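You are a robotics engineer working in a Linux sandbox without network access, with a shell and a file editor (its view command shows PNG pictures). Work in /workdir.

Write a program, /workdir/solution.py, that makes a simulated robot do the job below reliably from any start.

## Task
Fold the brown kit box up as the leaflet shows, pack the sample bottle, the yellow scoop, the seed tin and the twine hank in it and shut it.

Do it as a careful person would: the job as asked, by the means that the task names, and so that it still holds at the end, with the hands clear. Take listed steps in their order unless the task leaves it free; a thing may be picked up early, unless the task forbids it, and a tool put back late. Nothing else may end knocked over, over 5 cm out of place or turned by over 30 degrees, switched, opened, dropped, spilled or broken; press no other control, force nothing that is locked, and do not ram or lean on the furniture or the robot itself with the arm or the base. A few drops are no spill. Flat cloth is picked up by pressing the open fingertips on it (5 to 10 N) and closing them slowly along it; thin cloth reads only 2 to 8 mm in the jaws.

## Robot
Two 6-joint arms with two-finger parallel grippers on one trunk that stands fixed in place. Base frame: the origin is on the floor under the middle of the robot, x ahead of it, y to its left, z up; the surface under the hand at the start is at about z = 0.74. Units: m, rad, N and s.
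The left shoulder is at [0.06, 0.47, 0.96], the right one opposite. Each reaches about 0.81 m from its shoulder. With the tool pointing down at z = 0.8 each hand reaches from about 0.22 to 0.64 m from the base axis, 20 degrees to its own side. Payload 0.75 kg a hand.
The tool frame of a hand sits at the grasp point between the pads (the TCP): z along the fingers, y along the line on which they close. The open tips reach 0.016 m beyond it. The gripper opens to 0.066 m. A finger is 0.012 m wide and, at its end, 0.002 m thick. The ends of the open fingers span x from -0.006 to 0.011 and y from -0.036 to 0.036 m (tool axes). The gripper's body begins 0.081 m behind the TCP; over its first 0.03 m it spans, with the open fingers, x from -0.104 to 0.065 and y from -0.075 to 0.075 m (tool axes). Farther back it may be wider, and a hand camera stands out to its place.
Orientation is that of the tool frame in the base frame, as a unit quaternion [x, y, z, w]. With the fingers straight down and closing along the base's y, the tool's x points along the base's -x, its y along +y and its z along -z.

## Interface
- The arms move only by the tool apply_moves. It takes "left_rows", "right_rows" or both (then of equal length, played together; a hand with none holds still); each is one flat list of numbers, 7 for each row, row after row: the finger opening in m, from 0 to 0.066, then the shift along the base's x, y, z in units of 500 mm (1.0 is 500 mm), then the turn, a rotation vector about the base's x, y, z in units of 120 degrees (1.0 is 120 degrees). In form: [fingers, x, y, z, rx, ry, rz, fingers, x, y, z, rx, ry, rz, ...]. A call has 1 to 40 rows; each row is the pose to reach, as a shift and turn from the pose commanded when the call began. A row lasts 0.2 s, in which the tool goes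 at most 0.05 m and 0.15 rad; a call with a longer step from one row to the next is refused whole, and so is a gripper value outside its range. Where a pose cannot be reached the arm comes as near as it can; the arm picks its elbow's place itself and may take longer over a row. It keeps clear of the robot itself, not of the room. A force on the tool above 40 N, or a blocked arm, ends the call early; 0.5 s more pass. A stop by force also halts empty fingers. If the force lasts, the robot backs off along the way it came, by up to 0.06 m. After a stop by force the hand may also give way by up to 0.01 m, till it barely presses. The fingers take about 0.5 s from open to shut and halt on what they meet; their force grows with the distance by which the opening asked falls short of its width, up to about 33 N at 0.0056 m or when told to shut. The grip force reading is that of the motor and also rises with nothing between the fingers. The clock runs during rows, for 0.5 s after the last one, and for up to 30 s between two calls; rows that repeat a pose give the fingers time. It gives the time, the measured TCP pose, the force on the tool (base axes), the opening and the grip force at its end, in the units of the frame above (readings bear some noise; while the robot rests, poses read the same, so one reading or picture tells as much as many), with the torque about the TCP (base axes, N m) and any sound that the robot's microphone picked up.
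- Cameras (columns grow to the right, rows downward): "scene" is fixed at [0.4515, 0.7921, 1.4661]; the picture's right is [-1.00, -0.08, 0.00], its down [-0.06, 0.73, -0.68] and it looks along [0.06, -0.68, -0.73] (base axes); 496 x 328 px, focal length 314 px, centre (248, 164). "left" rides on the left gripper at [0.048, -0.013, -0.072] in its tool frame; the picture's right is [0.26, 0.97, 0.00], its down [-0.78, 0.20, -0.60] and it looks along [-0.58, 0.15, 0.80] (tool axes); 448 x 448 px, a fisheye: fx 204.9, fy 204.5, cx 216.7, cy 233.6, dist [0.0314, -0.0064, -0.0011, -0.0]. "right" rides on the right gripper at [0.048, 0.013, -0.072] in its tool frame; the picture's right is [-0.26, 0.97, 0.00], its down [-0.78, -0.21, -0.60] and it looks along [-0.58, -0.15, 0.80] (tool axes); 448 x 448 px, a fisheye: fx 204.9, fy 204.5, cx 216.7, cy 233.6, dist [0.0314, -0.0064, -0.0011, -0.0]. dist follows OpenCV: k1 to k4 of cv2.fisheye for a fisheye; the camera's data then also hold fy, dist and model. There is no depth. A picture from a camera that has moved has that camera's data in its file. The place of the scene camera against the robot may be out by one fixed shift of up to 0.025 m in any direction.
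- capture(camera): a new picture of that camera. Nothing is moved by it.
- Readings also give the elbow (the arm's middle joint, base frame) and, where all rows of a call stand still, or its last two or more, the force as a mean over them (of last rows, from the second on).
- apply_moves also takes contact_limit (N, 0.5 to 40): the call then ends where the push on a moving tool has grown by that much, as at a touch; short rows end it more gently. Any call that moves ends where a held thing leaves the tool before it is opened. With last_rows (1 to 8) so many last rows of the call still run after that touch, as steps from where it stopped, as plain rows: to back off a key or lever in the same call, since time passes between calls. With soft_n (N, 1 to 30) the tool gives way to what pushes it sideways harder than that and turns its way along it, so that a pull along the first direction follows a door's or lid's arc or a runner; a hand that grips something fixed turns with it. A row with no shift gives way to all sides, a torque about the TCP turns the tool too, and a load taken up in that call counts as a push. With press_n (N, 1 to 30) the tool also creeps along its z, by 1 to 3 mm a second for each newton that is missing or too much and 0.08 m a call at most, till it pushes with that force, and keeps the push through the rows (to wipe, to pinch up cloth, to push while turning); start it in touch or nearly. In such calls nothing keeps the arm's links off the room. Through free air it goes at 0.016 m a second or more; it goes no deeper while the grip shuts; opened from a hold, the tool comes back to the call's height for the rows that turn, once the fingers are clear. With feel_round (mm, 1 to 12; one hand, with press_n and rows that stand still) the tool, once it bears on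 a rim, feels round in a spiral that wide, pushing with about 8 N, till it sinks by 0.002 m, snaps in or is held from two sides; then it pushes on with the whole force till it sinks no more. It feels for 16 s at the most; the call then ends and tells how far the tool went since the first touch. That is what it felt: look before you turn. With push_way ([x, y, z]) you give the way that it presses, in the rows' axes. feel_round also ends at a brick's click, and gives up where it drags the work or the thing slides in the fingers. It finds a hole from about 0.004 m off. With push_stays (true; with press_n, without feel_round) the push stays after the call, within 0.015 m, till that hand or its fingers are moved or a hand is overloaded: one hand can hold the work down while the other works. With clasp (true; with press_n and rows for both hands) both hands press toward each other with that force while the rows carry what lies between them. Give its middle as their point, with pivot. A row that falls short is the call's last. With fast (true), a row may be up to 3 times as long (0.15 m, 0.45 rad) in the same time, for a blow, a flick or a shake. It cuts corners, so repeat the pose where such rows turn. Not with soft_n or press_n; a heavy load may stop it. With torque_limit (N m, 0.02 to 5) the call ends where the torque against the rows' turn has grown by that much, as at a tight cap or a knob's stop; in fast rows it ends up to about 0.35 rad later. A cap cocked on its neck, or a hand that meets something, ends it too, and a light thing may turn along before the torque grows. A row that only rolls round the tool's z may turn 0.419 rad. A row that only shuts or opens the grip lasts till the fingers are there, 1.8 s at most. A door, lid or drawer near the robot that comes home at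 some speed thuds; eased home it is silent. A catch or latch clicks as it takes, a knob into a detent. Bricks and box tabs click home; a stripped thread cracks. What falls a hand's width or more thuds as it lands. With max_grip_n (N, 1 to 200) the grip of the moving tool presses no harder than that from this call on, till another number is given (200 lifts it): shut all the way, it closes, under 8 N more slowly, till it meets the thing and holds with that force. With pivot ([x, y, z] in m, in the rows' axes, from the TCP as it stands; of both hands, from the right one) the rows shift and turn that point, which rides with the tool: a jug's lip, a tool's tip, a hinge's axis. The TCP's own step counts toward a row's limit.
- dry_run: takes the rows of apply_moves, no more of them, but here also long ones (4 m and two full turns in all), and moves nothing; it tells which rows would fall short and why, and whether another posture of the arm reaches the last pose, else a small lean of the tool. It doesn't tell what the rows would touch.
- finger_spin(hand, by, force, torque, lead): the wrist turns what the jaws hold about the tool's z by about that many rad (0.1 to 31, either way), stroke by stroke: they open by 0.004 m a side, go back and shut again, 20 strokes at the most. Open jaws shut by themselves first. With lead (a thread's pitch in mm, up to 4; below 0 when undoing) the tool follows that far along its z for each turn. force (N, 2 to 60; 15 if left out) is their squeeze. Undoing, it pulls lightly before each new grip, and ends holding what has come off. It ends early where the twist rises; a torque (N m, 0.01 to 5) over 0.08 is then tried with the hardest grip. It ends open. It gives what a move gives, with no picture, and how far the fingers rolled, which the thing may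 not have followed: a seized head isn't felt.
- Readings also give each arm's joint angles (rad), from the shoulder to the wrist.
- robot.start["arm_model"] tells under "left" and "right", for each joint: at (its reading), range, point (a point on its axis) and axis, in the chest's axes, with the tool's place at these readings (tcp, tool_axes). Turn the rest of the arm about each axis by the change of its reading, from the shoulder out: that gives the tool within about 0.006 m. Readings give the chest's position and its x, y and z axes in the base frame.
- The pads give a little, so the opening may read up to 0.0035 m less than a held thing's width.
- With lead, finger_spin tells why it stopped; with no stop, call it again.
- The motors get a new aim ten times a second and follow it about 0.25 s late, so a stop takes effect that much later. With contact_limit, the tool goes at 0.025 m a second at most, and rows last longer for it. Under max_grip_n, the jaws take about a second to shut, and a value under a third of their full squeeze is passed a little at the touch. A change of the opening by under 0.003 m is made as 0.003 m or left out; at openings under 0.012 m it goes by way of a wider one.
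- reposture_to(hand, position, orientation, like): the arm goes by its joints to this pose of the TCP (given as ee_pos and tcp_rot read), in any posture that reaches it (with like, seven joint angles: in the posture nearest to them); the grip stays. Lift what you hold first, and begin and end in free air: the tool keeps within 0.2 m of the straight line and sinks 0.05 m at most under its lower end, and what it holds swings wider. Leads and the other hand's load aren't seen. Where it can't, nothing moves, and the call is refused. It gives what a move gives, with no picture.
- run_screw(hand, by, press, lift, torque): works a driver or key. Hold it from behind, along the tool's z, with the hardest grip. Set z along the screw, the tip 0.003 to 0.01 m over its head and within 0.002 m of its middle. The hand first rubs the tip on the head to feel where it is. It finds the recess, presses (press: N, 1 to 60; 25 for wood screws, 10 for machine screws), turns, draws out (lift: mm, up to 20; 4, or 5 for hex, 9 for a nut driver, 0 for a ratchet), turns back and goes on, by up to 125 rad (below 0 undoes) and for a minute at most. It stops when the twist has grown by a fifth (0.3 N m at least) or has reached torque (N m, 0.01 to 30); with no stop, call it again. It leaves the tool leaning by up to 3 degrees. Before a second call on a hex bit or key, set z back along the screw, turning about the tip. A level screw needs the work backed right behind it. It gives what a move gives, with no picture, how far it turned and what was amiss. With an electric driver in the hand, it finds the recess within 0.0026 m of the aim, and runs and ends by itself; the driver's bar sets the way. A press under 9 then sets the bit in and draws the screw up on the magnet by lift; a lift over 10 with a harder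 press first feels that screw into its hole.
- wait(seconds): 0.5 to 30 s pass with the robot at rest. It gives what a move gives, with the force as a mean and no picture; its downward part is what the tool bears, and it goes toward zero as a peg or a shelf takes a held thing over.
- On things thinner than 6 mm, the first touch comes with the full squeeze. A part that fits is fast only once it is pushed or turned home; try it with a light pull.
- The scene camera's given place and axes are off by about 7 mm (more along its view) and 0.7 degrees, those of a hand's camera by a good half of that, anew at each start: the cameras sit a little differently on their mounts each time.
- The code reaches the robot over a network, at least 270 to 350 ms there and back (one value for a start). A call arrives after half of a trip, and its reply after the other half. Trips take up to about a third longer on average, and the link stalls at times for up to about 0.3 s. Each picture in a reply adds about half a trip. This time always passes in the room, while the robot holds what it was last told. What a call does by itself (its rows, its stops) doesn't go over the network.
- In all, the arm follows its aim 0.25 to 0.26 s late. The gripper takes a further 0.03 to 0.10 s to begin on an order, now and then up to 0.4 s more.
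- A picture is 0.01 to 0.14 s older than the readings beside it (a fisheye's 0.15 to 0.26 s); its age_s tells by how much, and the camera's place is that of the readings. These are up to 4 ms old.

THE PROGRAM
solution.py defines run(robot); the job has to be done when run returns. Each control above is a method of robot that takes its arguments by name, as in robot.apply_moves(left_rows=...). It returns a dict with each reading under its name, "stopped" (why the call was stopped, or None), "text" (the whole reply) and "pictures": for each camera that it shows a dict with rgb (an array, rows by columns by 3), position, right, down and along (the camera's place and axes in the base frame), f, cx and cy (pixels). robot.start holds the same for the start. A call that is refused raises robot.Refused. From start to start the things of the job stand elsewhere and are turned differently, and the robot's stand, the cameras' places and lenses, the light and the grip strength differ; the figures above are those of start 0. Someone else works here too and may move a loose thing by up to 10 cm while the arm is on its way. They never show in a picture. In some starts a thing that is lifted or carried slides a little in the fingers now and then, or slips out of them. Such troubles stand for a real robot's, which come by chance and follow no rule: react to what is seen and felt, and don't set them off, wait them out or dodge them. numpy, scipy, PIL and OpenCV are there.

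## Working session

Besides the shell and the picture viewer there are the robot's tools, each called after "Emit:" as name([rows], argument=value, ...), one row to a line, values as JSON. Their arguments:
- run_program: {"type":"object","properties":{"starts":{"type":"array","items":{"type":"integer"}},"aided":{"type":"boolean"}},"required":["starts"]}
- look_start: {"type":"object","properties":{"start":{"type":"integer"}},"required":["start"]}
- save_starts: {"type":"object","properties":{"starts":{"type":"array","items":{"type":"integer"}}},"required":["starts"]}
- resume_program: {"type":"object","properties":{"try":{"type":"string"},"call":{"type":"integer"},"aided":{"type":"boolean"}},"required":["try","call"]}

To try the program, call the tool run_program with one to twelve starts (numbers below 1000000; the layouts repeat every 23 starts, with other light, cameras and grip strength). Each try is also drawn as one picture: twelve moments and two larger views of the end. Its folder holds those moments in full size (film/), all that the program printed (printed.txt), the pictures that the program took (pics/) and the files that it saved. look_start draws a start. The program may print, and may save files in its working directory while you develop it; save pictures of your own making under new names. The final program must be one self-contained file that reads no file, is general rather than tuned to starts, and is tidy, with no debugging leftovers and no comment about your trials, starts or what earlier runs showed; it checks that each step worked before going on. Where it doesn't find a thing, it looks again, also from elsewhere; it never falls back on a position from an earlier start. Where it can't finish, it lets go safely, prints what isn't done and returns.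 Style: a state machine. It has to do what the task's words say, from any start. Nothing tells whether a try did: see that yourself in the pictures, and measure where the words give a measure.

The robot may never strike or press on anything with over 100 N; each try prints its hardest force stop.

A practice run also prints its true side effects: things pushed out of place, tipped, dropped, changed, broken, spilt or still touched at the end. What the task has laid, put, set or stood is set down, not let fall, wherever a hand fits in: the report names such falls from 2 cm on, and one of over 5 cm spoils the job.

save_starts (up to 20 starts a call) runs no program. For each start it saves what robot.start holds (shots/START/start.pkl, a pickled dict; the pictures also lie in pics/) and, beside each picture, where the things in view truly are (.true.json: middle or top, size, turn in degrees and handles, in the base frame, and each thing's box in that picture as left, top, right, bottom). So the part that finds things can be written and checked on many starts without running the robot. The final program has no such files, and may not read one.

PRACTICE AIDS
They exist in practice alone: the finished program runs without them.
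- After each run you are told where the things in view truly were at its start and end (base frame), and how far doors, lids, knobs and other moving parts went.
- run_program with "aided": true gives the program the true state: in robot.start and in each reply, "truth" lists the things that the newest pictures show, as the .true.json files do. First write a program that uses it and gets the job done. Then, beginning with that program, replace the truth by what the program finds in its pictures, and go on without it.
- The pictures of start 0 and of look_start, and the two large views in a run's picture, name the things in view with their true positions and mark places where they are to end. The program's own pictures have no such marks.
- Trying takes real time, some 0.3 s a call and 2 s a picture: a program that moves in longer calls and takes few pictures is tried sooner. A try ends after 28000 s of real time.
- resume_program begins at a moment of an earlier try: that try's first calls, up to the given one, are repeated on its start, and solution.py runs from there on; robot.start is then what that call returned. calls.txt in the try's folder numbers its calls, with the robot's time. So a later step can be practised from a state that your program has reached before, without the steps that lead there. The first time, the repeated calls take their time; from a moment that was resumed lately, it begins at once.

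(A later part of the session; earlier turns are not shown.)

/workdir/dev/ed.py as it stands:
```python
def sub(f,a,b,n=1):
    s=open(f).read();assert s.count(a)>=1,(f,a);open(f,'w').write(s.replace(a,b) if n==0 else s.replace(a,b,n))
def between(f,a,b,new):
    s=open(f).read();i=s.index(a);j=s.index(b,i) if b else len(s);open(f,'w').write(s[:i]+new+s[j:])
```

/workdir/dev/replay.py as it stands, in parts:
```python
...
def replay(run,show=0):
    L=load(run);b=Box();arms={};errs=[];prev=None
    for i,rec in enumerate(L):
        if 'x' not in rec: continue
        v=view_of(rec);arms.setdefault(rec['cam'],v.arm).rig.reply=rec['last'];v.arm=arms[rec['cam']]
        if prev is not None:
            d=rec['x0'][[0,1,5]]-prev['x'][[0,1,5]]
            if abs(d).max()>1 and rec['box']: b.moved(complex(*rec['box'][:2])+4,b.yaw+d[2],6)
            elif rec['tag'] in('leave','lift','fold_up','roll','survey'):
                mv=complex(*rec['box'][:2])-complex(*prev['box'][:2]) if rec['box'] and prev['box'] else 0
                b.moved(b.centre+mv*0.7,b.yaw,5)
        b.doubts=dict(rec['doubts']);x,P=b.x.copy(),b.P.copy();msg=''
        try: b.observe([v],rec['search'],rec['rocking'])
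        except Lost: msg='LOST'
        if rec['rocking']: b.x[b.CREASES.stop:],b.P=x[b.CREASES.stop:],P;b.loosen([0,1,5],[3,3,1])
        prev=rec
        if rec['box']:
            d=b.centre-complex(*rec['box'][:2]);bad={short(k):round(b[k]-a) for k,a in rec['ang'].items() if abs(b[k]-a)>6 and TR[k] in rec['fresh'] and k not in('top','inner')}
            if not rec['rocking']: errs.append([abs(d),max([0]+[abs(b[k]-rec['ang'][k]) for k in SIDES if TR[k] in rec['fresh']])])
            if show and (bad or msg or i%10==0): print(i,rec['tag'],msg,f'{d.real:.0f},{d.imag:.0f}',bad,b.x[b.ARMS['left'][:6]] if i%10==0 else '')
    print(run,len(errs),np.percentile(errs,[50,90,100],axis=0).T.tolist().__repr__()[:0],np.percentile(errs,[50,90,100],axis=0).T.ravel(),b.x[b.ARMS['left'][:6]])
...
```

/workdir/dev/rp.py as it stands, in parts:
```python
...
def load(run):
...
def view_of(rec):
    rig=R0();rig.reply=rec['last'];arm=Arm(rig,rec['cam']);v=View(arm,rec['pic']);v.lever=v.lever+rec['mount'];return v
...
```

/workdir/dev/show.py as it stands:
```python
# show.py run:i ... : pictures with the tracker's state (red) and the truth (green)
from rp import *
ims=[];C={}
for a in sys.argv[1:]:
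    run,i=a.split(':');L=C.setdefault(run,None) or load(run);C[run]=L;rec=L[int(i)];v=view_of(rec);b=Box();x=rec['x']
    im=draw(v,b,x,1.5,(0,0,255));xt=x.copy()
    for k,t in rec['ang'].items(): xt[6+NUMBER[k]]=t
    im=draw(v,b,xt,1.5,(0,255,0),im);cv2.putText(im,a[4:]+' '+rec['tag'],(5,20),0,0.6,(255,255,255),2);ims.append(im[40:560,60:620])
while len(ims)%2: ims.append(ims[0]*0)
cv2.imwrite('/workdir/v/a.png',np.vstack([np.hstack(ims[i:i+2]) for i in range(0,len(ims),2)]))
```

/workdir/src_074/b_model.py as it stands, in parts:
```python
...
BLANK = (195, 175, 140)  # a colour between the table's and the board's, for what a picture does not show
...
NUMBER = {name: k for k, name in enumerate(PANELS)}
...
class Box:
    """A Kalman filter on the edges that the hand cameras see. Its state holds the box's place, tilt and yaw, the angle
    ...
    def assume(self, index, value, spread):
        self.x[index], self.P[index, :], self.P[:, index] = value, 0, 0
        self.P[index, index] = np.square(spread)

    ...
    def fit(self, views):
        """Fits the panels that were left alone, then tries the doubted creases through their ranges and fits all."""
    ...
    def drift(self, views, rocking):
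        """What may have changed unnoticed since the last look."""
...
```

```bash
cd /workdir && cat src/f_goods.py
```

```text
# ------------------------------------------------------------------------------------------------ the goods
Place = namedtuple('Place', 'centre yaw floor')
WOOD, CARD, SHADE, GREY = GROUNDS = (212, 172, 116), (145, 112, 72), (90, 70, 48), (155, 153, 136)
LABEL = 228, 226, 188


def slab(x0, x1, y0, y1):
    return np.array([x0 + 1j * y0, x1 + 1j * y0, x1 + 1j * y1, x0 + 1j * y1])


def oval(x, y, rx, ry):
    return np.array([x + rx * cos(a) + 1j * (y + ry * sin(a)) for a in range(0, 360, 15)])


def tones(rgb):
    """Warmth, greenness and lightness, such that a colour cast only adds to them."""
    logs = np.log(np.asarray(rgb, np.float32) / 150 + 1 / 6)
    return logs @ np.float32([[1, -1.1, 0.36], [0, 2.2, 0.36], [-1, -1.1, 0.36]])


class Thing:
    """How a thing looks, as coloured prisms (outline, from and to what height, colour), and the means to find it."""

    def __init__(self, length, width, height, parts, grip=0, slot=None, sure=0.57):
        self.length, self.width, self.height, self.parts = length, width, height, parts
        self.grip, self.slot = grip, slot  # where along it the jaws take it, and its place in the box
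        self.sure = sure  # the likeness that nothing else has to it

    def painted(self, ground, slope, scale):
        """Its top view; what lies below its top is shifted as by a camera that looks along the slope."""
        half = np.round((np.array([self.length, self.width]) * 0.58 + 4) * scale).astype(int)
        picture = np.full((6 * half[1] + 3, 6 * half[0] + 3, 3), ground, np.uint8)
        for outline, low, high, colour in self.parts:
            for z, shade in [(z, 0.8) for z in np.arange(low, high, 3)] + [(high, 1)]:
                points = (outline + slope * (z - self.height)) * scale * 3 + complex(*(3 * half + 1))
                cv2.fillConvexPoly(picture, np.int32(np.c_[points.real, points.imag] * 16),
                                   [c * shade for c in colour], shift=4)
        return picture

    def match(self, view, eye, place, reach, scale):
        """Lays the painting over the picture as it would look from above; gives the best likeness and its place."""
        z, turn = place.floor + self.height, spin(place.yaw)
        slope = (place.centre - complex(*eye[0][:2])) / turn / max(eye[0][2] - z, 40) * (reach < 60)
        paintings = [self.painted(ground, slope, scale) for ground in (GROUNDS if self.height else [GREY])]
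        shape, rim = np.uint8((paintings[-1] != GREY).any(2)), np.ones((round(self.length * scale / 2.4) | 1,) * 2)
        weight = np.float32(cv2.dilate(shape, rim) - cv2.erode(shape, rim) * (self.height == 0))[1::3, 1::3]
        (h, w), room, weight = weight.shape, int(reach * scale), weight / weight.sum()
        x, y = (np.arange(-(n // 2) - room, n // 2 + room + 1) / scale for n in (w, h))
        flat = place.centre + turn * (x + 1j * y[:, None])
        pixels = view.project(np.dstack([flat.real, flat.imag, np.full(flat.shape, z)]), eye).astype(np.float32)
        plan = cv2.remap(view.without_fingers, pixels[..., 0], pixels[..., 1], cv2.INTER_LINEAR, borderValue=BLANK)
        unseen, plan = np.float32((plan == BLANK).all(2)), cv2.GaussianBlur(tones(plan), (0, 0), 0.8)
        unseen, mean, square = (cv2.filter2D(image, -1, weight)[h // 2:-(h // 2), w // 2:-(w // 2)]
                                for image in (unseen, plan, plan ** 2))
        spread, weight, likeness = (square - mean ** 2).sum(2), weight[..., None], -1
        for painting in paintings:
            painting = cv2.GaussianBlur(tones(painting), (0, 0), 3)[1::3, 1::3]
            tone = (painting * weight).sum((0, 1))
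            painting, cast = painting - tone, (mean - tone) ** 2 @ [0.2, 0.4, 0]
            likeness = np.maximum(likeness, 2 * cv2.matchTemplate(plan, painting * weight, cv2.TM_CCORR)
                                  / (spread + (painting ** 2 * weight).sum() + cast))
        likeness *= (1.12 - 1.5 * unseen * (self.height > 0)).clip(0, 1)
        i, j = np.unravel_index(likeness.argmax(), likeness.shape)
        return likeness[i, j], place._replace(centre=flat[i + h // 2, j + w // 2])

    def find(self, view, eye, near, reach, turn=180):
        """The likeness and place of the best match within reach and turn of a place."""
        scale, found = 34 / self.length, []
        rough = sorted((self.match(view, eye, near._replace(yaw=near.yaw + t), reach, scale)
                        for t in np.arange(-turn, turn + 1, 12)), key=lambda match: -match[0])
        starts = [rough[0][1]] + [place for _, place in rough if abs(place.centre - rough[0][1].centre) > 25
                                  or abs(wrap(place.yaw - rough[0][1].yaw)) > 30][:2]
        for place in starts:
            for step in (8, 4, 2, 1):
                likeness, place = max((self.match(view, eye, place._replace(yaw=place.yaw + t), self.length / 9, scale * 3)
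                                       for t in (-step, 0, step)), key=lambda match: match[0])
            found.append((likeness, place))
        return max(found, key=lambda match: match[0])


BOARD = Thing(250, 190, 0, [(slab(-125, 125, -95, 95), 0, 0, WOOD), (slab(-125, 125, 87, 95), 0, 0, (190, 138, 86))])
GOODS = {
    'sample bottle': Thing(79, 36, 19, [
        (slab(21, 39.5, -8.5, 8.5), 4, 15, (48, 42, 36)), (slab(-39.5, 21.5, -17.5, 17.5), 3, 16, (75, 185, 155)),
        (slab(-33, 15, -12, 12), 19, 19, LABEL), (slab(-32, 14, 6.5, 12), 19, 19, (138, 96, 132)),
        (slab(-30, 12, -0.5, 4), 19, 19, (155, 160, 122))], -8, -38 - 23j),
    'yellow scoop': Thing(88, 40, 19, [
        (oval(-24, 0, 16, 16), 0, 10, (210, 170, 40)), (oval(-24, 0, 20, 20), 16, 19, (232, 200, 72)),
        (slab(-6, 44, -6, 6), 17, 19, (228, 196, 70)), (oval(-24, 0, 17, 17), 19, 19, (165, 122, 12)),
        (oval(-24, 0, 10, 10), 8, 8, (175, 140, 58))], -24, 36 + 27j),
    'seed tin': Thing(60, 44, 18, [
        (slab(-29.5, 29.5, -21.5, 21.5), 0, 18, (85, 130, 58)), (slab(-26, 26, -18, 18), 18, 18, LABEL),
        (oval(-14.5, 1.5, 8.5, 11), 18, 18, (115, 160, 80)), (slab(-3, 23, -3, 3), 18, 18, (138, 152, 104)),
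        (slab(2, 18, 6, 12), 18, 18, (155, 168, 120))], 0, -51 + 27j),
    'twine hank': Thing(62, 35, 18, [
        (slab(-31, 31, -15, 15), 9, 9, (222, 204, 174)), (slab(-22, 22, -17, 17), 5, 17, (165, 124, 68))], 0, 47 - 23j, 0.7)}


def find_board(cell):
    for arm, centre in ((cell.left, 430), (cell.right, 450 - 200j), (cell.right, 500 - 50j), (cell.right, 400 - 320j)):
        cell.overlook(arm, centre)
        view = cell.view(arm)
        likeness, place = BOARD.find(view, cell.box.eye(view, cell.box.x), Place(450 - 160j, 0, TABLE + 10), 250)
        if arm is cell.right:
            cell.park(arm)
        if likeness > 0.5:
            return place
    raise Trouble('the goods board is not to be found')


class Grasp(namedtuple('Grasp', 'lean facing skew')):
    """Jaws across a good: the hand leans along it for reach, and may stand askew where it only moves it nearer."""

    def aim(self, good, place, up=0, grip=None, rows=1):
        R = about_z(math.radians(place.yaw + self.facing + self.skew)) @ about_y(math.radians(self.lean)) @ DOWNWARD
        at = place.centre + spin(place.yaw) * good.grip
        return aim_at(np.array([at.real, at.imag, place.floor + 10 + up]), R, TIPS - 6 * UP, grip, rows)

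    def strain(self, arm, good, place):
        """How awkward this grasp is for an arm; endless where it is out of reach."""
        path = [self.aim(good, place, 70), self.aim(good, place)]
        if arm.margin(path) < 0.07:
            return math.inf
        return abs(self.lean) + 1.5 * abs(self.skew) + 8 * abs(arm.joints_for(path[1])[5]) + 1.5 * abs(self.lean > 15)


STRAIGHT = [Grasp(lean, facing, 0) for lean in range(-25, 26, 5) for facing in (0, 180)]
ASKEW = [Grasp(lean, facing, skew) for lean in range(-45, 31, 5) for facing in (0, 180) for skew in range(-30, 31, 10)]


class Packer:
    """The left hand puts the goods in the box. What it cannot take squarely is first set down where it can."""
    CARRY = 60  # how high above the table a good is carried

    def __init__(self, cell):
        self.cell, self.box = cell, cell.box
        self.places, self.packed, self.vain_searches = {}, set(), 0

    def in_box(self, points):
        return (points - self.box.centre) / spin(self.box.yaw)

    def floor_at(self, centre):
        local = self.in_box(centre)
        if abs(local.real) < 100 and abs(local.imag) < 66:
            return TABLE + THICK
        return TABLE + 10 * (self.cell.off_board(centre) < 0)

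    def spot(self, view, name, near, reach, turn=180):
        """Notes where a good shows in a picture, and tells whether it does."""
        eye = self.box.eye(view, self.box.x)
        likeness, place = GOODS[name].find(view, eye, near, reach, turn)
        if self.floor_at(place.centre) != place.floor:
            likeness, place = GOODS[name].find(view, eye, place._replace(floor=self.floor_at(place.centre)), 20, 12)
        shows = likeness > (max(0.54, GOODS[name].sure - 0.04 * self.vain_searches) if turn == 180 else 0.48)
        if shows:
            self.places[name] = place
        return shows

    def search(self):
        """Looks from above, from one place after another, for the goods whose place is not known."""
        cell, board = self.cell, self.cell.board.centre
        for arm, centre in ((cell.right, board), (cell.right, board + 40 + 70j), (cell.left, self.box.centre),
                            (cell.left, 430 + 30j), (cell.right, board - 40 - 70j), (cell.left, self.box.centre + 90j)):
            missing = [name for name in GOODS if name not in self.places]
            if not missing:
                return
            cell.take_over(arm)
            cell.overlook(arm, centre)
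            view = cell.view(arm)
            for name in missing:
                self.spot(view, name, Place(centre, 0, self.floor_at(centre)), 190)
        if len(self.places) < len(GOODS):
            self.vain_searches += 1
            raise Trouble('a good is not to be found')

    def slots(self, name):
        centre = self.box.centre + spin(self.box.yaw) * GOODS[name].slot
        return [Place(centre, self.box.yaw + flip, TABLE + THICK) for flip in (0, 180)]

    def straight_grasp(self, name, place):
        """The left hand's best grasp for taking a good from a place into its slot, and its strain."""
        left, good = self.cell.left, GOODS[name]
        strains = [grasp.strain(left, good, place) for grasp in STRAIGHT]
        return min(((strain + min(grasp.strain(left, good, slot) for slot in self.slots(name)) / 2, grasp)
                    for strain, grasp in zip(strains, STRAIGHT) if strain < math.inf), default=(math.inf, None))

    def plan(self, name):
        """The strain, the arm and the grasp for a good's next move, and whether that ends in the box."""
        cell, place = self.cell, self.places[name]
        strain, grasp = self.straight_grasp(name, place)
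        if grasp and strain < math.inf:
            return strain - 100 * (strain < 60), cell.left, grasp, True
        return min(((grasp.strain(arm, GOODS[name], place) + 30, arm, grasp, False)
                    for arm in (cell.right, cell.left) for grasp in ASKEW), key=lambda plan: plan[0])

    def relay_place(self, name, arm, grasp):
        """A free place, wholly on the board or off it, that suits both this grasp and the left hand's next one."""
        cell, good = self.cell, GOODS[name]
        x, y, yaws = (a.ravel() for a in np.meshgrid(np.arange(345, 540, 15), np.arange(-120, 130, 15), np.arange(0, 360, 20)))
        centres = x + 1j * y
        corners = centres[:, None] + spin(yaws)[:, None] * slab(-good.length / 2, good.length / 2, -32, 32)
        off, local = cell.off_board(corners), self.in_box(corners)
        free = ((off.min(1) > 12) | (off.max(1) < -10)) & (np.maximum(abs(local.real) - 135, -100 - local.imag).min(1) > 0)
        for other, place in self.places.items():
            local = (np.c_[corners, centres] - place.centre) / spin(place.yaw)
            free &= (other == name) | (np.maximum(abs(local.real) - GOODS[other].length / 2, abs(local.imag) - 22).min(1) > 12)
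        far = np.maximum(abs(centres - complex(*cell.left.shoulder[:2])), abs(centres - complex(*arm.shoulder[:2])) - 2 * abs(grasp.lean))
        best = math.inf, None
        for k in np.flatnonzero(free)[np.argsort(far[free], kind='stable')][:400]:
            place = Place(centres[k], yaws[k], self.floor_at(centres[k]))
            strain = grasp.strain(arm, good, place) + abs(wrap(yaws[k] - self.places[name].yaw)) / 12 + far[k] / 10
            if strain < best[0]:
                best = min(best, (strain + self.straight_grasp(name, place)[0], place), key=lambda choice: choice[0])
        return best[1]

    def next_good(self):
        """The good that is easiest to move, of those that have somewhere to go."""
        plans = {name: self.plan(name) for name in GOODS if name not in self.packed}
        for name in sorted(plans, key=lambda name: plans[name][0]):
            _, arm, grasp, final = plans[name]
            if final or self.relay_place(name, arm, grasp):
                return name
        for name in plans:
            del self.places[name]
        raise Trouble('no good can be moved')

    def holds(self, arm, name):
        if not -9 < arm.gap - GOODS[name].width < 10:
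            self.places.pop(name, None)
            raise Trouble(f'the {name} is not in the jaws')

    def hover(self, name):
        """Brings a hand over a good and looks whether it still lies there."""
        for _ in range(4):
            strain, arm, grasp, final = self.plan(name)
            if strain == math.inf:
                break
            self.cell.take_over(arm)
            near = self.places.pop(name)
            arm.travel(grasp.aim(GOODS[name], near, 65, OPEN), self.cell.clear_height(arm))
            view = self.cell.view(arm)
            if not (self.spot(view, name, near, 35, 12) or self.spot(view, name, near, 130)):
                break
            place = self.places[name]
            if abs(place.centre - near.centre) < 16 and abs(wrap(place.yaw - near.yaw)) < 15 and \
                    grasp.strain(arm, GOODS[name], place) < math.inf:
                return arm, grasp, final
        self.places.pop(name, None)
        raise Trouble(f'the {name} is not where a hand can take it')

    def pick(self, name, arm, grasp):
        good, place = GOODS[name], self.places[name]
        opening = good.width + (9 if place.floor == TABLE + THICK else 22 + abs(grasp.skew))
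        arm.go(grasp.aim(good, place, 45, opening), grasp.aim(good, place, 12), grasp.aim(good, place, rows=3), HOLD, speed=16)
        arm.go(Aim(grip=0), HOLD, grip_n=10)
        self.holds(arm, name)
        arm.go(grasp.aim(good, place, TABLE + self.CARRY - place.floor), speed=15)
        self.holds(arm, name)

    def slid(self, name, arm, grasp, place):
        """How far along the jaws a held good lies from where it should, with the hand over this place."""
        good, view = GOODS[name], self.cell.view(arm)
        shift = arm.pose()[0] - grasp.aim(good, place).p
        held = Place(place.centre + complex(*shift[:2]), place.yaw, place.floor + shift[2])
        likeness, seen = good.find(view, self.box.eye(view, self.box.x), held, 16, 0)
        along = ((seen.centre - held.centre) / spin(place.yaw)).real
        return along if likeness > good.sure and abs(along) > 7 else 0

    def put(self, name, arm, grasp, place):
        """Sets the held good down; the place is asked for anew once the hand is over it."""
        good = GOODS[name]
        arm.travel(grasp.aim(good, place(), TABLE + self.CARRY - place().floor), 0)
        self.holds(arm, name)
        if place().floor == TABLE + THICK:
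            self.cell.look(arm)
        along = self.slid(name, arm, grasp, place())
        aimed = place()._replace(centre=place().centre - spin(place().yaw) * along)
        arm.go(grasp.aim(good, aimed, 50), grasp.aim(good, aimed, 24), speed=14)
        arm.go(grasp.aim(good, aimed, 6, rows=3), grasp.aim(good, aimed, -2.5, rows=3), HOLD)
        self.holds(arm, name)
        self.places[name] = place()
        arm.go(grasp.aim(good, aimed, -1, arm.gap + 7, 3), HOLD, grasp.aim(good, aimed, 22, rows=3),
               grasp.aim(good, aimed, 50), grasp.aim(good, aimed, 75, OPEN), HOLD, speed=18, grip_n=FULL_GRIP)

    def check(self, view, names):
        """Counts as packed those of these goods that show inside the box, clear of where the lid's flaps go."""
        for name in names:
            self.packed.discard(name)
            near, good = self.places.pop(name), GOODS[name]
            if self.spot(view, name, near, 30, 12):
                place = self.places[name]
                corners = self.in_box(place.centre + spin(place.yaw) * np.concatenate([part[0] for part in good.parts]))
                if abs(corners.real).max() < 92 and -49 < corners.imag.min() and corners.imag.max() < 62:
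                    self.packed.add(name)

    def all_in(self):
        """A last look at all the goods together."""
        left = self.cell.left
        left.travel(left.aim._replace(p=self.box.world((0, 0, 110)), grip=OPEN), 0)
        self.cell.look(left)
        self.check(self.cell.view(left), list(GOODS))
        return len(self.packed) == len(GOODS)

    def move_one(self):
        self.search()
        name = self.next_good()
        arm, grasp, final = self.hover(name)
        if final:
            flip = np.argmin([grasp.strain(arm, GOODS[name], slot) for slot in self.slots(name)])
            self.pick(name, arm, grasp)
            self.put(name, arm, grasp, lambda: self.slots(name)[flip])
            self.cell.look(arm)
            self.check(self.cell.view(arm), [name])
        elif relay := self.relay_place(name, arm, grasp):
            self.pick(name, arm, grasp)
            self.put(name, arm, grasp, lambda: relay)
```

```bash
cd /workdir && grep -h "^put" runs/074_start{46,48,49,50,51}/out.txt runs/072_start{23,24,25,28}/out.txt | cut -c1-150; grep -E "^ #.*(check|spot|slid)|c[0-9]+ (put|pick)" runs/074_start48/det.txt | cut -c1-120 | sed -n 12,50p
```

```text
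put seed tin r(-25,180,0) c352 t794+11 
put seed tin l(0,0,0) c364 t824+14 B=38 ttle:252,-166,19,-72 coop:285,-267,19,-72  tin:-52,23,12,1 hank:203,-289,19,-72
put twine hank r(0,0,0) c379 t858+11 
put twine hank l(0,180,0) c391 t888+13 ttle:254,-156,19,-71 coop:289,-256,19,-71  tin:-52,24,12,1 hank:46,-18,12,1
put yellow scoop r(-35,180,0) c412 t941+12 
put yellow scoop l(0,0,0) c424 t973+14 ttle:254,-156,19,-71 coop:37,28,12,0  tin:-52,24,12,1 hank:46,-18,12,1
put sample bottle r(-40,180,-20) c439 t1006+11 
put sample bottle l(0,0,0) c453 t1038+13 ttle:-36,-20,12,0 coop:37,28,12,0  tin:-50,35,12,-1 hank:47,-17,12,0
put sample bottle r(0,180,0) c325 t724+12 
put sample bottle l(0,0,0) c337 t755+14 B=36 ttle:-37,-20,12,-1 coop:161,-466,19,17  tin:245,-350,19,17 hank:141,-383,19,17
put yellow scoop r(0,180,0) c352 t787+12 
put yellow scoop l(0,0,0) c364 t818+14 ttle:-37,-20,12,-1 coop:39,27,12,-1  tin:245,-350,19,17 hank:141,-383,19,17
put seed tin r(0,180,0) c381 t857+12 
put seed tin l(0,0,0) c393 t889+14 ttle:-35,-31,12,4 coop:39,26,12,0  tin:-48,26,12,1 hank:149,-385,19,18
put twine hank r(0,0,0) c408 t921+12 
put twine hank l(0,180,0) c420 t952+14 ttle:-35,-30,12,3 coop:39,26,12,-2  tin:-48,26,12,0 hank:47,-20,12,1
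put sample bottle l(0,0,0) c436 t982+12 ttle:-38,-17,12,1 coop:39,26,12,-2  tin:-49,43,12,1 hank:47,-19,12,1
put seed tin l(0,0,0) c452 t1014+2 B=26(+6) lbe=87(-4) TROUBLE the box does not show where it shouldttle:-36,-17,66,1 coop:40,27,59,-1  tin:-47,42,68,
put seed tin l(0,0,0) c466 t1049+2 TROUBLE the box does not show where it shouldttle:-31,-39,34,0 coop:45,10,44,2  tin:-43,33,70,3 hank:48,-24,31,1
put seed tin l(0,0,0) c480 t1074+11 ttle:-29,-39,12,-1 coop:51,4,12,1  tin:-50,24,12,0 hank:55,-33,12,4
put sample bottle r(-5,0,0) c365 t827+11 
put sample bottle l(0,180,0) c377 t857+15 ttle:-37,-21,12,0 coop:202,-151,19,31  tin:148,-283,19,31 hank:242,-227,19,31
put seed tin r(0,0,0) c392 t890+12 
put seed tin r(0,0,0) c417 t953+10 
put seed tin l(-15,0,0) c429 t981+13 ttle:-33,-30,12,9 coop:209,-154,19,32  tin:-47,23,12,-1 hank:250,-229,19,32
put twine hank r(-25,180,0) c444 t1012+11 
put twine hank l(0,0,0) c456 t1041+14 ttle:-32,-29,12,10 coop:211,-147,19,33  tin:-48,23,12,0 hank:44,-20,12,1
put yellow scoop r(-30,0,0) c471 t1074+11 
put yellow scoop l(0,180,0) c483 t1104+14 ttle:-33,-30,12,9 coop:34,24,12,2  tin:-47,24,12,0 hank:43,-24,12,-1
put sample bottle l(0,180,0) c499 t1134+11 ttle:-40,-15,12,1 coop:34,26,12,3  tin:-52,39,12,9 hank:44,-24,12,-1
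put seed tin l(0,0,0) c515 t1160+11 B=12(+17) ttle:-36,-29,12,4 coop:34,24,12,3  tin:-58,27,12,-2 hank:44,-23,12,-1
put sample bottle l(-10,0,0) c391 t857+12 B=35 ttle:-41,-18,12,-1 coop:137,-174,19,26  tin:70,-301,19,26 hank:169,-252,19,26
put seed tin r(0,0,0) c406 t886+13 
put seed tin l(0,180,0) c418 t917+13 ttle:-38,-28,12,3 coop:141,-175,19,27  tin:-53,25,12,4 hank:174,-253,19,27
put twine hank r(-5,180,0) c433 t948+13 
put twine hank l(0,0,0) c445 t978+12 ttle:-39,-26,12,3 coop:140,-172,19,27  tin:-53,26,12,3 hank:46,-20,12,1
put yellow scoop r(-15,0,0) c460 t1009+11 
put yellow scoop l(0,0,0) c472 t1037+12 ttle:-39,-26,12,3 coop:37,27,12,-1  tin:-53,26,12,3 hank:46,-20,12,1
put twine hank r(0,180,0) c350 t766+12 
put twine hank l(0,0,0) c362 t796+13 B=35 ttle:139,-277,19,10 coop:244,-259,19,10  tin:147,-363,19,10 hank:45,-20,12,-1
put seed tin r(0,0,0) c377 t827+12 
put seed tin l(0,180,0) c389 t858+13 ttle:146,-278,19,11 coop:251,-258,19,11  tin:-51,27,12,0 hank:46,-21,12,0
put sample bottle r(0,0,0) c404 t889+12 
put sample bottle l(0,180,0) c416 t920+13 ttle:-39,-20,12,0 coop:252,-254,19,11  tin:-52,34,12,3 hank:46,-20,12,0
put yellow scoop r(0,0,0) c444 t983+12 
put yellow scoop l(0,180,0) c456 t1014+14 ttle:-39,-21,12,-1 coop:36,26,12,-2  tin:-53,33,12,3 hank:44,-25,12,0
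put twine hank r(0,0,0) c345 t754+11 
put twine hank l(0,180,0) c357 t783+13 B=37 ttle:243,-169,19,-75 coop:272,-272,19,-75  tin:159,-183,19,-75 hank:46,-20,12,-1
put seed tin r(-25,180,0) c372 t815+11 
put seed tin l(0,0,0) c384 t845+14 ttle:247,-166,19,-74 coop:278,-269,19,-74  tin:-49,26,12,0 hank:46,-19,12,-1
put yellow scoop r(-40,180,-30) c402 t886+12 
put yellow scoop l(0,0,0) c416 t919+13 ttle:247,-166,19,-74 coop:35,28,12,2  tin:-49,26,12,0 hank:46,-20,12,-1
put sample bottle r(-45,180,-20) c431 t950+11 
put sample bottle l(0,0,0) c445 t981+12 ttle:-38,-21,12,1 coop:34,29,12,3  tin:-48,35,12,-5 hank:46,-18,12,0
put twine hank r(0,180,0) c323 t717+13 
put twine hank l(25,180,0) c338 t759+18 B=26(+9) ttle:209,-258,19,72 coop:176,-360,19,72  tin:130,-225,19,72 hank:47,-16,12,0
put yellow scoop r(0,180,0) c354 t796+16 
put yellow scoop l(0,180,0) c367 t833+14 ttle:203,-262,19,71 coop:36,26,12,-1  tin:125,-227,19,71 hank:45,-24,12,-4
put seed tin r(-5,180,0) c382 t866+11 
put seed tin l(0,0,0) c394 t896+14 ttle:214,-257,19,73 coop:37,27,12,0  tin:-54,26,12,1 hank:47,-24,12,-4
put sample bottle r(-10,180,0) c409 t927+11 
put sample bottle l(0,0,0) c421 t958+14 ttle:-41,-20,12,-1 coop:37,27,12,-1  tin:-53,36,12,-1 hank:46,-24,12,-4
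put sample bottle r(0,180,0) c309 t693+12 
put sample bottle l(0,0,0) c321 t724+14 B=38 ttle:-40,-19,12,0 coop:167,-461,19,18  tin:248,-343,19,18 hank:145,-377,19,18
put yellow scoop r(0,180,0) c336 t756+12 
put yellow scoop l(0,0,0) c348 t787+13 ttle:-40,-19,12,0 coop:35,26,12,2  tin:248,-343,19,18 hank:145,-377,19,18
put seed tin r(0,180,0) c363 t819+12 
put seed tin l(0,0,0) c375 t850+14 ttle:-38,-28,12,1 coop:37,25,12,2  tin:-49,25,12,0 hank:146,-378,19,18
put twine hank r(0,0,0) c390 t881+12 
put twine hank l(0,180,0) c402 t912+13 ttle:-38,-27,12,2 coop:36,28,12,3  tin:-49,26,12,0 hank:46,-20,12,1
put twine hank r(0,0,0) c326 t708+12 
put twine hank l(0,180,0) c338 t737+13 B=37 ttle:144,-275,19,11 coop:249,-254,19,11  tin:153,-359,19,11 hank:44,-18,12,1
put seed tin r(0,0,0) c353 t768+12 
put seed tin l(0,180,0) c365 t798+13 ttle:150,-275,19,12 coop:254,-252,19,12  tin:-52,24,12,1 hank:44,-19,12,2
put sample bottle r(0,0,0) c380 t829+10 
put sample bottle l(0,0,0) c392 t856+12 ttle:-40,-20,12,-1 coop:250,-252,19,11  tin:-50,35,12,0 hank:43,-19,12,2
put yellow scoop r(-10,0,0) c407 t886+11 
put yellow scoop l(0,180,0) c419 t916+14 ttle:-40,-20,12,-1 coop:34,26,12,0  tin:-50,35,12,0 hank:42,-25,12,0
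   c329 put r 40,-205,5 5,-197,6 e4 F8/8 g35.5/0/8 
   c330 put r 54,-210,76 -9,-194,76 e3 F7/-7 g65.9/66/0 
 #80 spot bottle 0.84 343,3,241,740 r35 d0,4,0 z749 t0
   c335 pick l -6,-193,7 51,-206,7 e3 F6/4 g57.9/58/0 
   c336 pick l 3,-194,1.9 37,-202,1.9 e2 F3/2 g35.5/0/8 
   c337 pick l 4,-195,62 39,-203,62 e2 F7/-7 g35.5/0/8 
   c338 put l -45,-39,62 -45,-4,62 e2 F14/-4 g35.5/0/8 
 #82 slid bottle 0.61 343,196,345,798 r16 d3,4,1 z810 t0
   c341 put l -47,-38,30 -47,-3,30 e3 F6/6 g35.5/0/8 
   c342 put l -46,-39,3.7 -46,-4,3.7 e2 F9/7 g35.5/0/8 
   c343 put l -43,-55,83 -43,11,83 e3 F8/-8 g65.9/66/0 mv-1,-3
 #84 spot bottle 0.74 340,193,345,743 r30 d0,3,-0 z752 t0
 #85 spot  scoop 0.79 425,-291,-177,750 r35 d1,0,0 z759 t0
   c350 pick r 194,-491,14 176,-431,14 e1 F6/4 g62.1/62/0 
   c351 pick r 189,-478,12 179,-444,12 e2 F5/5 g35.5/0/8 
   c352 pick r 189,-478,64 179,-444,64 e2 F8/-8 g35.5/0/8 
   c353 put r 41,-203,66 6,-193,66 e3 F25/1 g35.5/0/8 
 #86 slid  scoop 0.79 344,-12,239,802 r16 d1,3,-1 z812 t1
   c355 put r 41,-201,32 7,-191,32 e4 F6/4 g35.5/0/8 
   c356 put r 41,-201,3.1 6,-192,3.1 e2 F9/5 g35.5/0/8 
   c357 put r 56,-206,79 -7,-188,79 e1 F7/-7 g65.9/66/0 
 #87 spot  scoop 0.91 345,-10,241,740 r35 d1,5,0 z749 t0
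   c362 pick l -5,-183,7 54,-199,7 e3 F6/5 g61.9/62/0 
   c363 pick l 7,-186,6 42,-195,6 e3 F6/6 g36.3/0/8 
   c364 pick l 6,-185,63 42,-195,63 e2 F8/-8 g36.3/0/8 
   c365 put l 11,10,62 11,46,62 e2 F15/-4 g36.3/0/8 
 #89 slid  scoop 0.69 423,220,346,798 r16 d-1,4,1 z806 t1
   c368 put l 12,11,31 12,47,31 e2 F6/5 g36.3/0/8 
   c369 put l 12,11,7 12,47,7 e3 F12/9 g36.0/0/8 
   c370 put l 14,-5,81 13,61,81 e2 F8/-8 g65.9/66/0 
 #91 spot  scoop 0.84 424,221,345,743 r30 d-1,4,-0 z752 t0
 #92 spot ed tin 0.17 489,-171,-173,750 r35 d24,99,5 z759 t0
 #92 spot ed tin 0.74 465,-270,-179,750 r130 d0,-0,-1 z759 t0
 #93 spot ed tin 0.70 465,-270,-179,750 r35 d0,0,-1 z759 t0
   c379 pick r 207,-470,15 190,-407,15 e1 F7/5 g65.9/66/0 
   c380 pick r 204,-460,14 192,-418,14 e1 F8/6 g43.0/0/8 
   c381 pick r 203,-460,63 192,-418,63 e2 F9/-9 g43.0/0/8 
   c382 put r 37,-210,67 -4,-198,67 e4 F21/-0 g43.0/0/8 
 #94 slid ed tin 0.31 346,2,240,803 r16 d1,1,-1 z811 t1
```

```bash
cd /workdir/dev && python replay.py 074_start49 074_start50 > /tmp/r0.txt & cd /workdir/dev && python replay.py 074_start51 072_start24 > /tmp/r1.txt; wait; cat /tmp/r0.txt /tmp/r1.txt
cd /workdir && python - <<'E'
import sys;sys.path.insert(0,'dev')
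from ed import *
f='src/b_model.py'
between(f,"        self.hidden = cv2.dilate(cv2.morph","    def project",'''        dark = cv2.dilate(cv2.morphologyEx(np.uint8(dark), cv2.MORPH_OPEN, np.ones((8, 8))), np.ones((6, 6)))
        parts = cv2.connectedComponents(np.pad(dark, 1, constant_values=1))[1]
        self.hidden = np.uint8(parts[1:-1, 1:-1] == parts[0, 0])  # the fingers, and the rim of the lens

    @cached_property
    def without_fingers(self):
        return np.where(self.hidden[..., None], np.uint8(BLANK), self.rgb)

''')
E
cd /workdir/dev && python replay.py 074_start49 074_start50 > /tmp/r0.txt & cd /workdir/dev && python replay.py 074_start51 072_start24 > /tmp/r1.txt; wait; cat /tmp/r0.txt /tmp/r1.txt
```

```text
074_start49 105  [3.7 6.7 8.7 1.1 4.3 8.4] [-1.2 -0.2 -0.   3.9  0.7  2.1]
074_start50 107  [ 6.4  8.5 38.9  1.3  3.5 38.6] [-0.   0.  -0.2  2.8 -1.   1.8]
074_start51 97  [  7.7  11.6 119.    1.2   2.8   6.6] [-1.9 -0.3  0.3  3.9  2.3  0.7]
072_start24 89  [2.  3.7 5.6 1.2 2.8 4. ] [-0.8 -0.1 -0.1  1.2  0.5 -1.2]
074_start49 105  [3.8 6.6 8.7 1.  3.8 8.3] [-1.2 -0.2 -0.   4.   0.7  2.1]
074_start50 107  [ 6.3  8.3 38.9  1.2  3.2 38.5] [-0.1 -0.  -0.2  2.8 -1.   1.8]
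074_start51 97  [  7.8  11.5 119.2   1.3   3.6   6.8] [-2.1 -0.2  0.3  3.8  2.2  0.6]
072_start24 89  [ 2.   3.7 31.   1.2  2.9  4. ] [-0.8 -0.1 -0.1  1.2  0.5 -1.2]
```

```bash
cd /workdir/dev && sed -i 's/if show and (bad or msg or i%10==0)/if show and (abs(d)>14 or msg or show>1 and bad)/' replay.py && (V=1 python replay.py 072_start24 & V=1 python replay.py 074_start50; wait); grep -n -B12 -A6 "(-39)" ../runs/074_start50/det.txt | cut -c1-130 | head -40
```

```text
111 take_over  -10,-29 {'B': -56, 'rbe': -9, 'lbe': -7} 
112 take_over LOST -10,-29 {'B': -56, 'rbe': -9, 'lbe': -7} 
113 squeeze LOST 4,0 {'B': -56, 'L': -8, 'flap': -19, 'rbe': -9, 'lbe': -7} 
116 squeeze LOST 4,0 {'B': -57, 'L': 8, 'flap': -8, 'rbe': -10} 
118 tuck LOST 9,3 {'B': -56, 'L': -9, 'flap': 13} 
072_start24 89  [ 2.   3.7 31.   1.2  2.9  4. ] [-0.8 -0.1 -0.1  1.2  0.5 -1.2]
16 hover  17,2 {'ls': -24, 'lfe': 14} 
18 hover  20,2 {'ls': -22, 'lfe': 11} 
125 push_over LOST 1,-5 {'L': -61, 'rfe': 7, 'lfe': 8} 
126 take_over  -15,-36 {'B': -56, 'rfe': 7} 
127 take_over LOST -15,-36 {'B': -56, 'rfe': 7} 
131 squeeze LOST 4,0 {'B': -55, 'flap': -15, 'rfe': 7} 
074_start50 107  [ 6.3  8.3 38.9  1.2  3.2 38.5] [-0.1 -0.  -0.2  2.8 -1.   1.8]
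55-   c54 land l -118,0,0.5 -52,0,1.1 e2 F11/10 g65.9/66/0 
56- #14 land  449,277,32 d5,-4,-1 t0 0.1s
57-   c56 follow l -104,2,25 -54,2,1.9 e1 F20/14 g55.3/57/0 ls98
58-   c57 follow l -78,3,29 -54,3,1.8 e2 F18/14 g35.8/37/0 ls131
59-  ! stopped in row 7 (left hand): the held thing left the tool; the commanded pose is now the 
60-   c59 follow l -69,2,21 -54,2,2.2 e1 F25/24 g23.8/24/2 ls146 lfe-26 lbe-26
61-  ! stopped in row 9 (left hand): the held thing left the tool; the commanded pose is now the 
62-   c61 follow l -61,2,12 -50,2,1.9 e4 F27/27 g15.1/15/1 ls160 lfe-76 lbe-76 mv5,0
63-  ! stopped in row 2 (left hand): the force on the tool passed its limit at 49 N (the readings
64-   c62 lower l -78,-1,36 -43,-1,2.1 e0 F19/11 g49.1/49/0 ls110 lfe-39 lbe-39 mv6,-3
65-   c63 lower l -114,1,0.1 -47,1,1.9 e7 F9/-4 g66.1/66/0 ls92 mv-2,2
66-   c64 leave l -76,5,120 -10,5,119 e9 F8/-8 g66.1/66/0 
67: #15 leave  456,283,32 d5,-3,-1 t0 ls=92(-39) lfe=-39(+14) lbe=-39 4.0s
68:press_flat left side psi108 r387 c50 t104+29 ls=92(-39) lfe=-39(+14) lbe=-39 
69-   c66 hover l -88,6,120 -22,6,119 e9 F7/-7 g66.1/66/0 
70-   c68 hover l -141,1,49 -75,1,48 e2 F6/5 g66.1/66/0 
71: #16 hover LOST 456,283,32 d5,-3,-1 t0 ls=92(-39) lfe=-39(+14) 0.5s
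72-fold_up left side psi110 r394 c65 t132+8 TROUBLE the box does not show where it should
73-RECOVER the box does not show where it should
74-   c70 rise l -141,-0,70 -75,-0,70 e1 F8/-8 g66.1/66/0 
75-   c71 rise r -445,-457,212 -410,-402,211 e0 F1/-0 g66.1/66/0 
76-   c73 overlook l -54,57,176 0,95,176 e2 F12/0 g66.1/66/0 
77- #17 survey  456,283,32 d5,-3,-1 t0 ls=92(-29) lfe=-39(+15) 0.1s
```

```bash
cd /workdir/dev && cat > t_s50.py <<'E'
from rp import *
L=load('074_start50');r=L[15];v=view_of(r);b=Box();b.x=r['x0'].copy();b.P=r['P0'].copy();b.doubts=dict(r['doubts']);b.seen_from={v.arm:r['seen']['left']}
print({k:(d[0],d[-1]) for k,d in b.doubts.items()})
b.drift([v],False);x0,P0=b.x.copy(),b.P.copy()
_l=Box.likely
def lk(s,views,ch,n):
    o=_l(s,views,ch,n);k=list(ch[0])[0];print(k,[round(a[6+NUMBER[k]]) for a in o],(s.x[:2]-x0[:2]).round());return o
Box.likely=lk
for e,c,sh,x,P in b.fit([v]): print(round(e,1),c,round(sh,2),x[[0,1,5]],[round(x[6+NUMBER[n]]) for n in('left side','left front ear','left back ear')])
b.x=x0.copy();b.P=P0.copy();b.doubts={}
for n in('left side','left front ear','left back ear'): b.assume(6+NUMBER[n],r['ang'][n],8)
for e,c,sh,x,P in b.fit([v]): print('true',round(e,1),c,round(sh,2),x[[0,1,5]],[round(x[6+NUMBER[n]]) for n in('left side','left front ear','left back ear')])
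E
python t_s50.py; python show.py 074_start50:15 074_start50:16
```

```text
{'left side': ({'left side': np.float64(0.0)}, {'left side': np.float64(80.5)}), 'left front ear': ({'left front ear': np.float64(-55.0)}, {'left front ear': np.float64(4.5)}), 'left back ear': ({'left back ear': np.float64(-55.0)}, {'left back ear': np.float64(4.5)})}
left side [70, 60, 49] [10.  5.]
left front ear [-27] [10.  5.]
left back ear [-34] [10.  5.]
left front ear [-24] [10.  5.]
left back ear [-34] [10.  5.]
left front ear [-27] [10.  5.]
left back ear [-38] [10.  5.]
29.3 142 0.66 [455.2 283.2  32.3] [78, -24, -35]
29.2 142 0.66 [455.3 283.2  32.3] [78, -23, -35]
32.2 140 0.71 [455.4 283.2  32.3] [53, -25, -41]
true 61.8 198 0.89 [455.3 283.8  32.2] [93, -39, -38]
```

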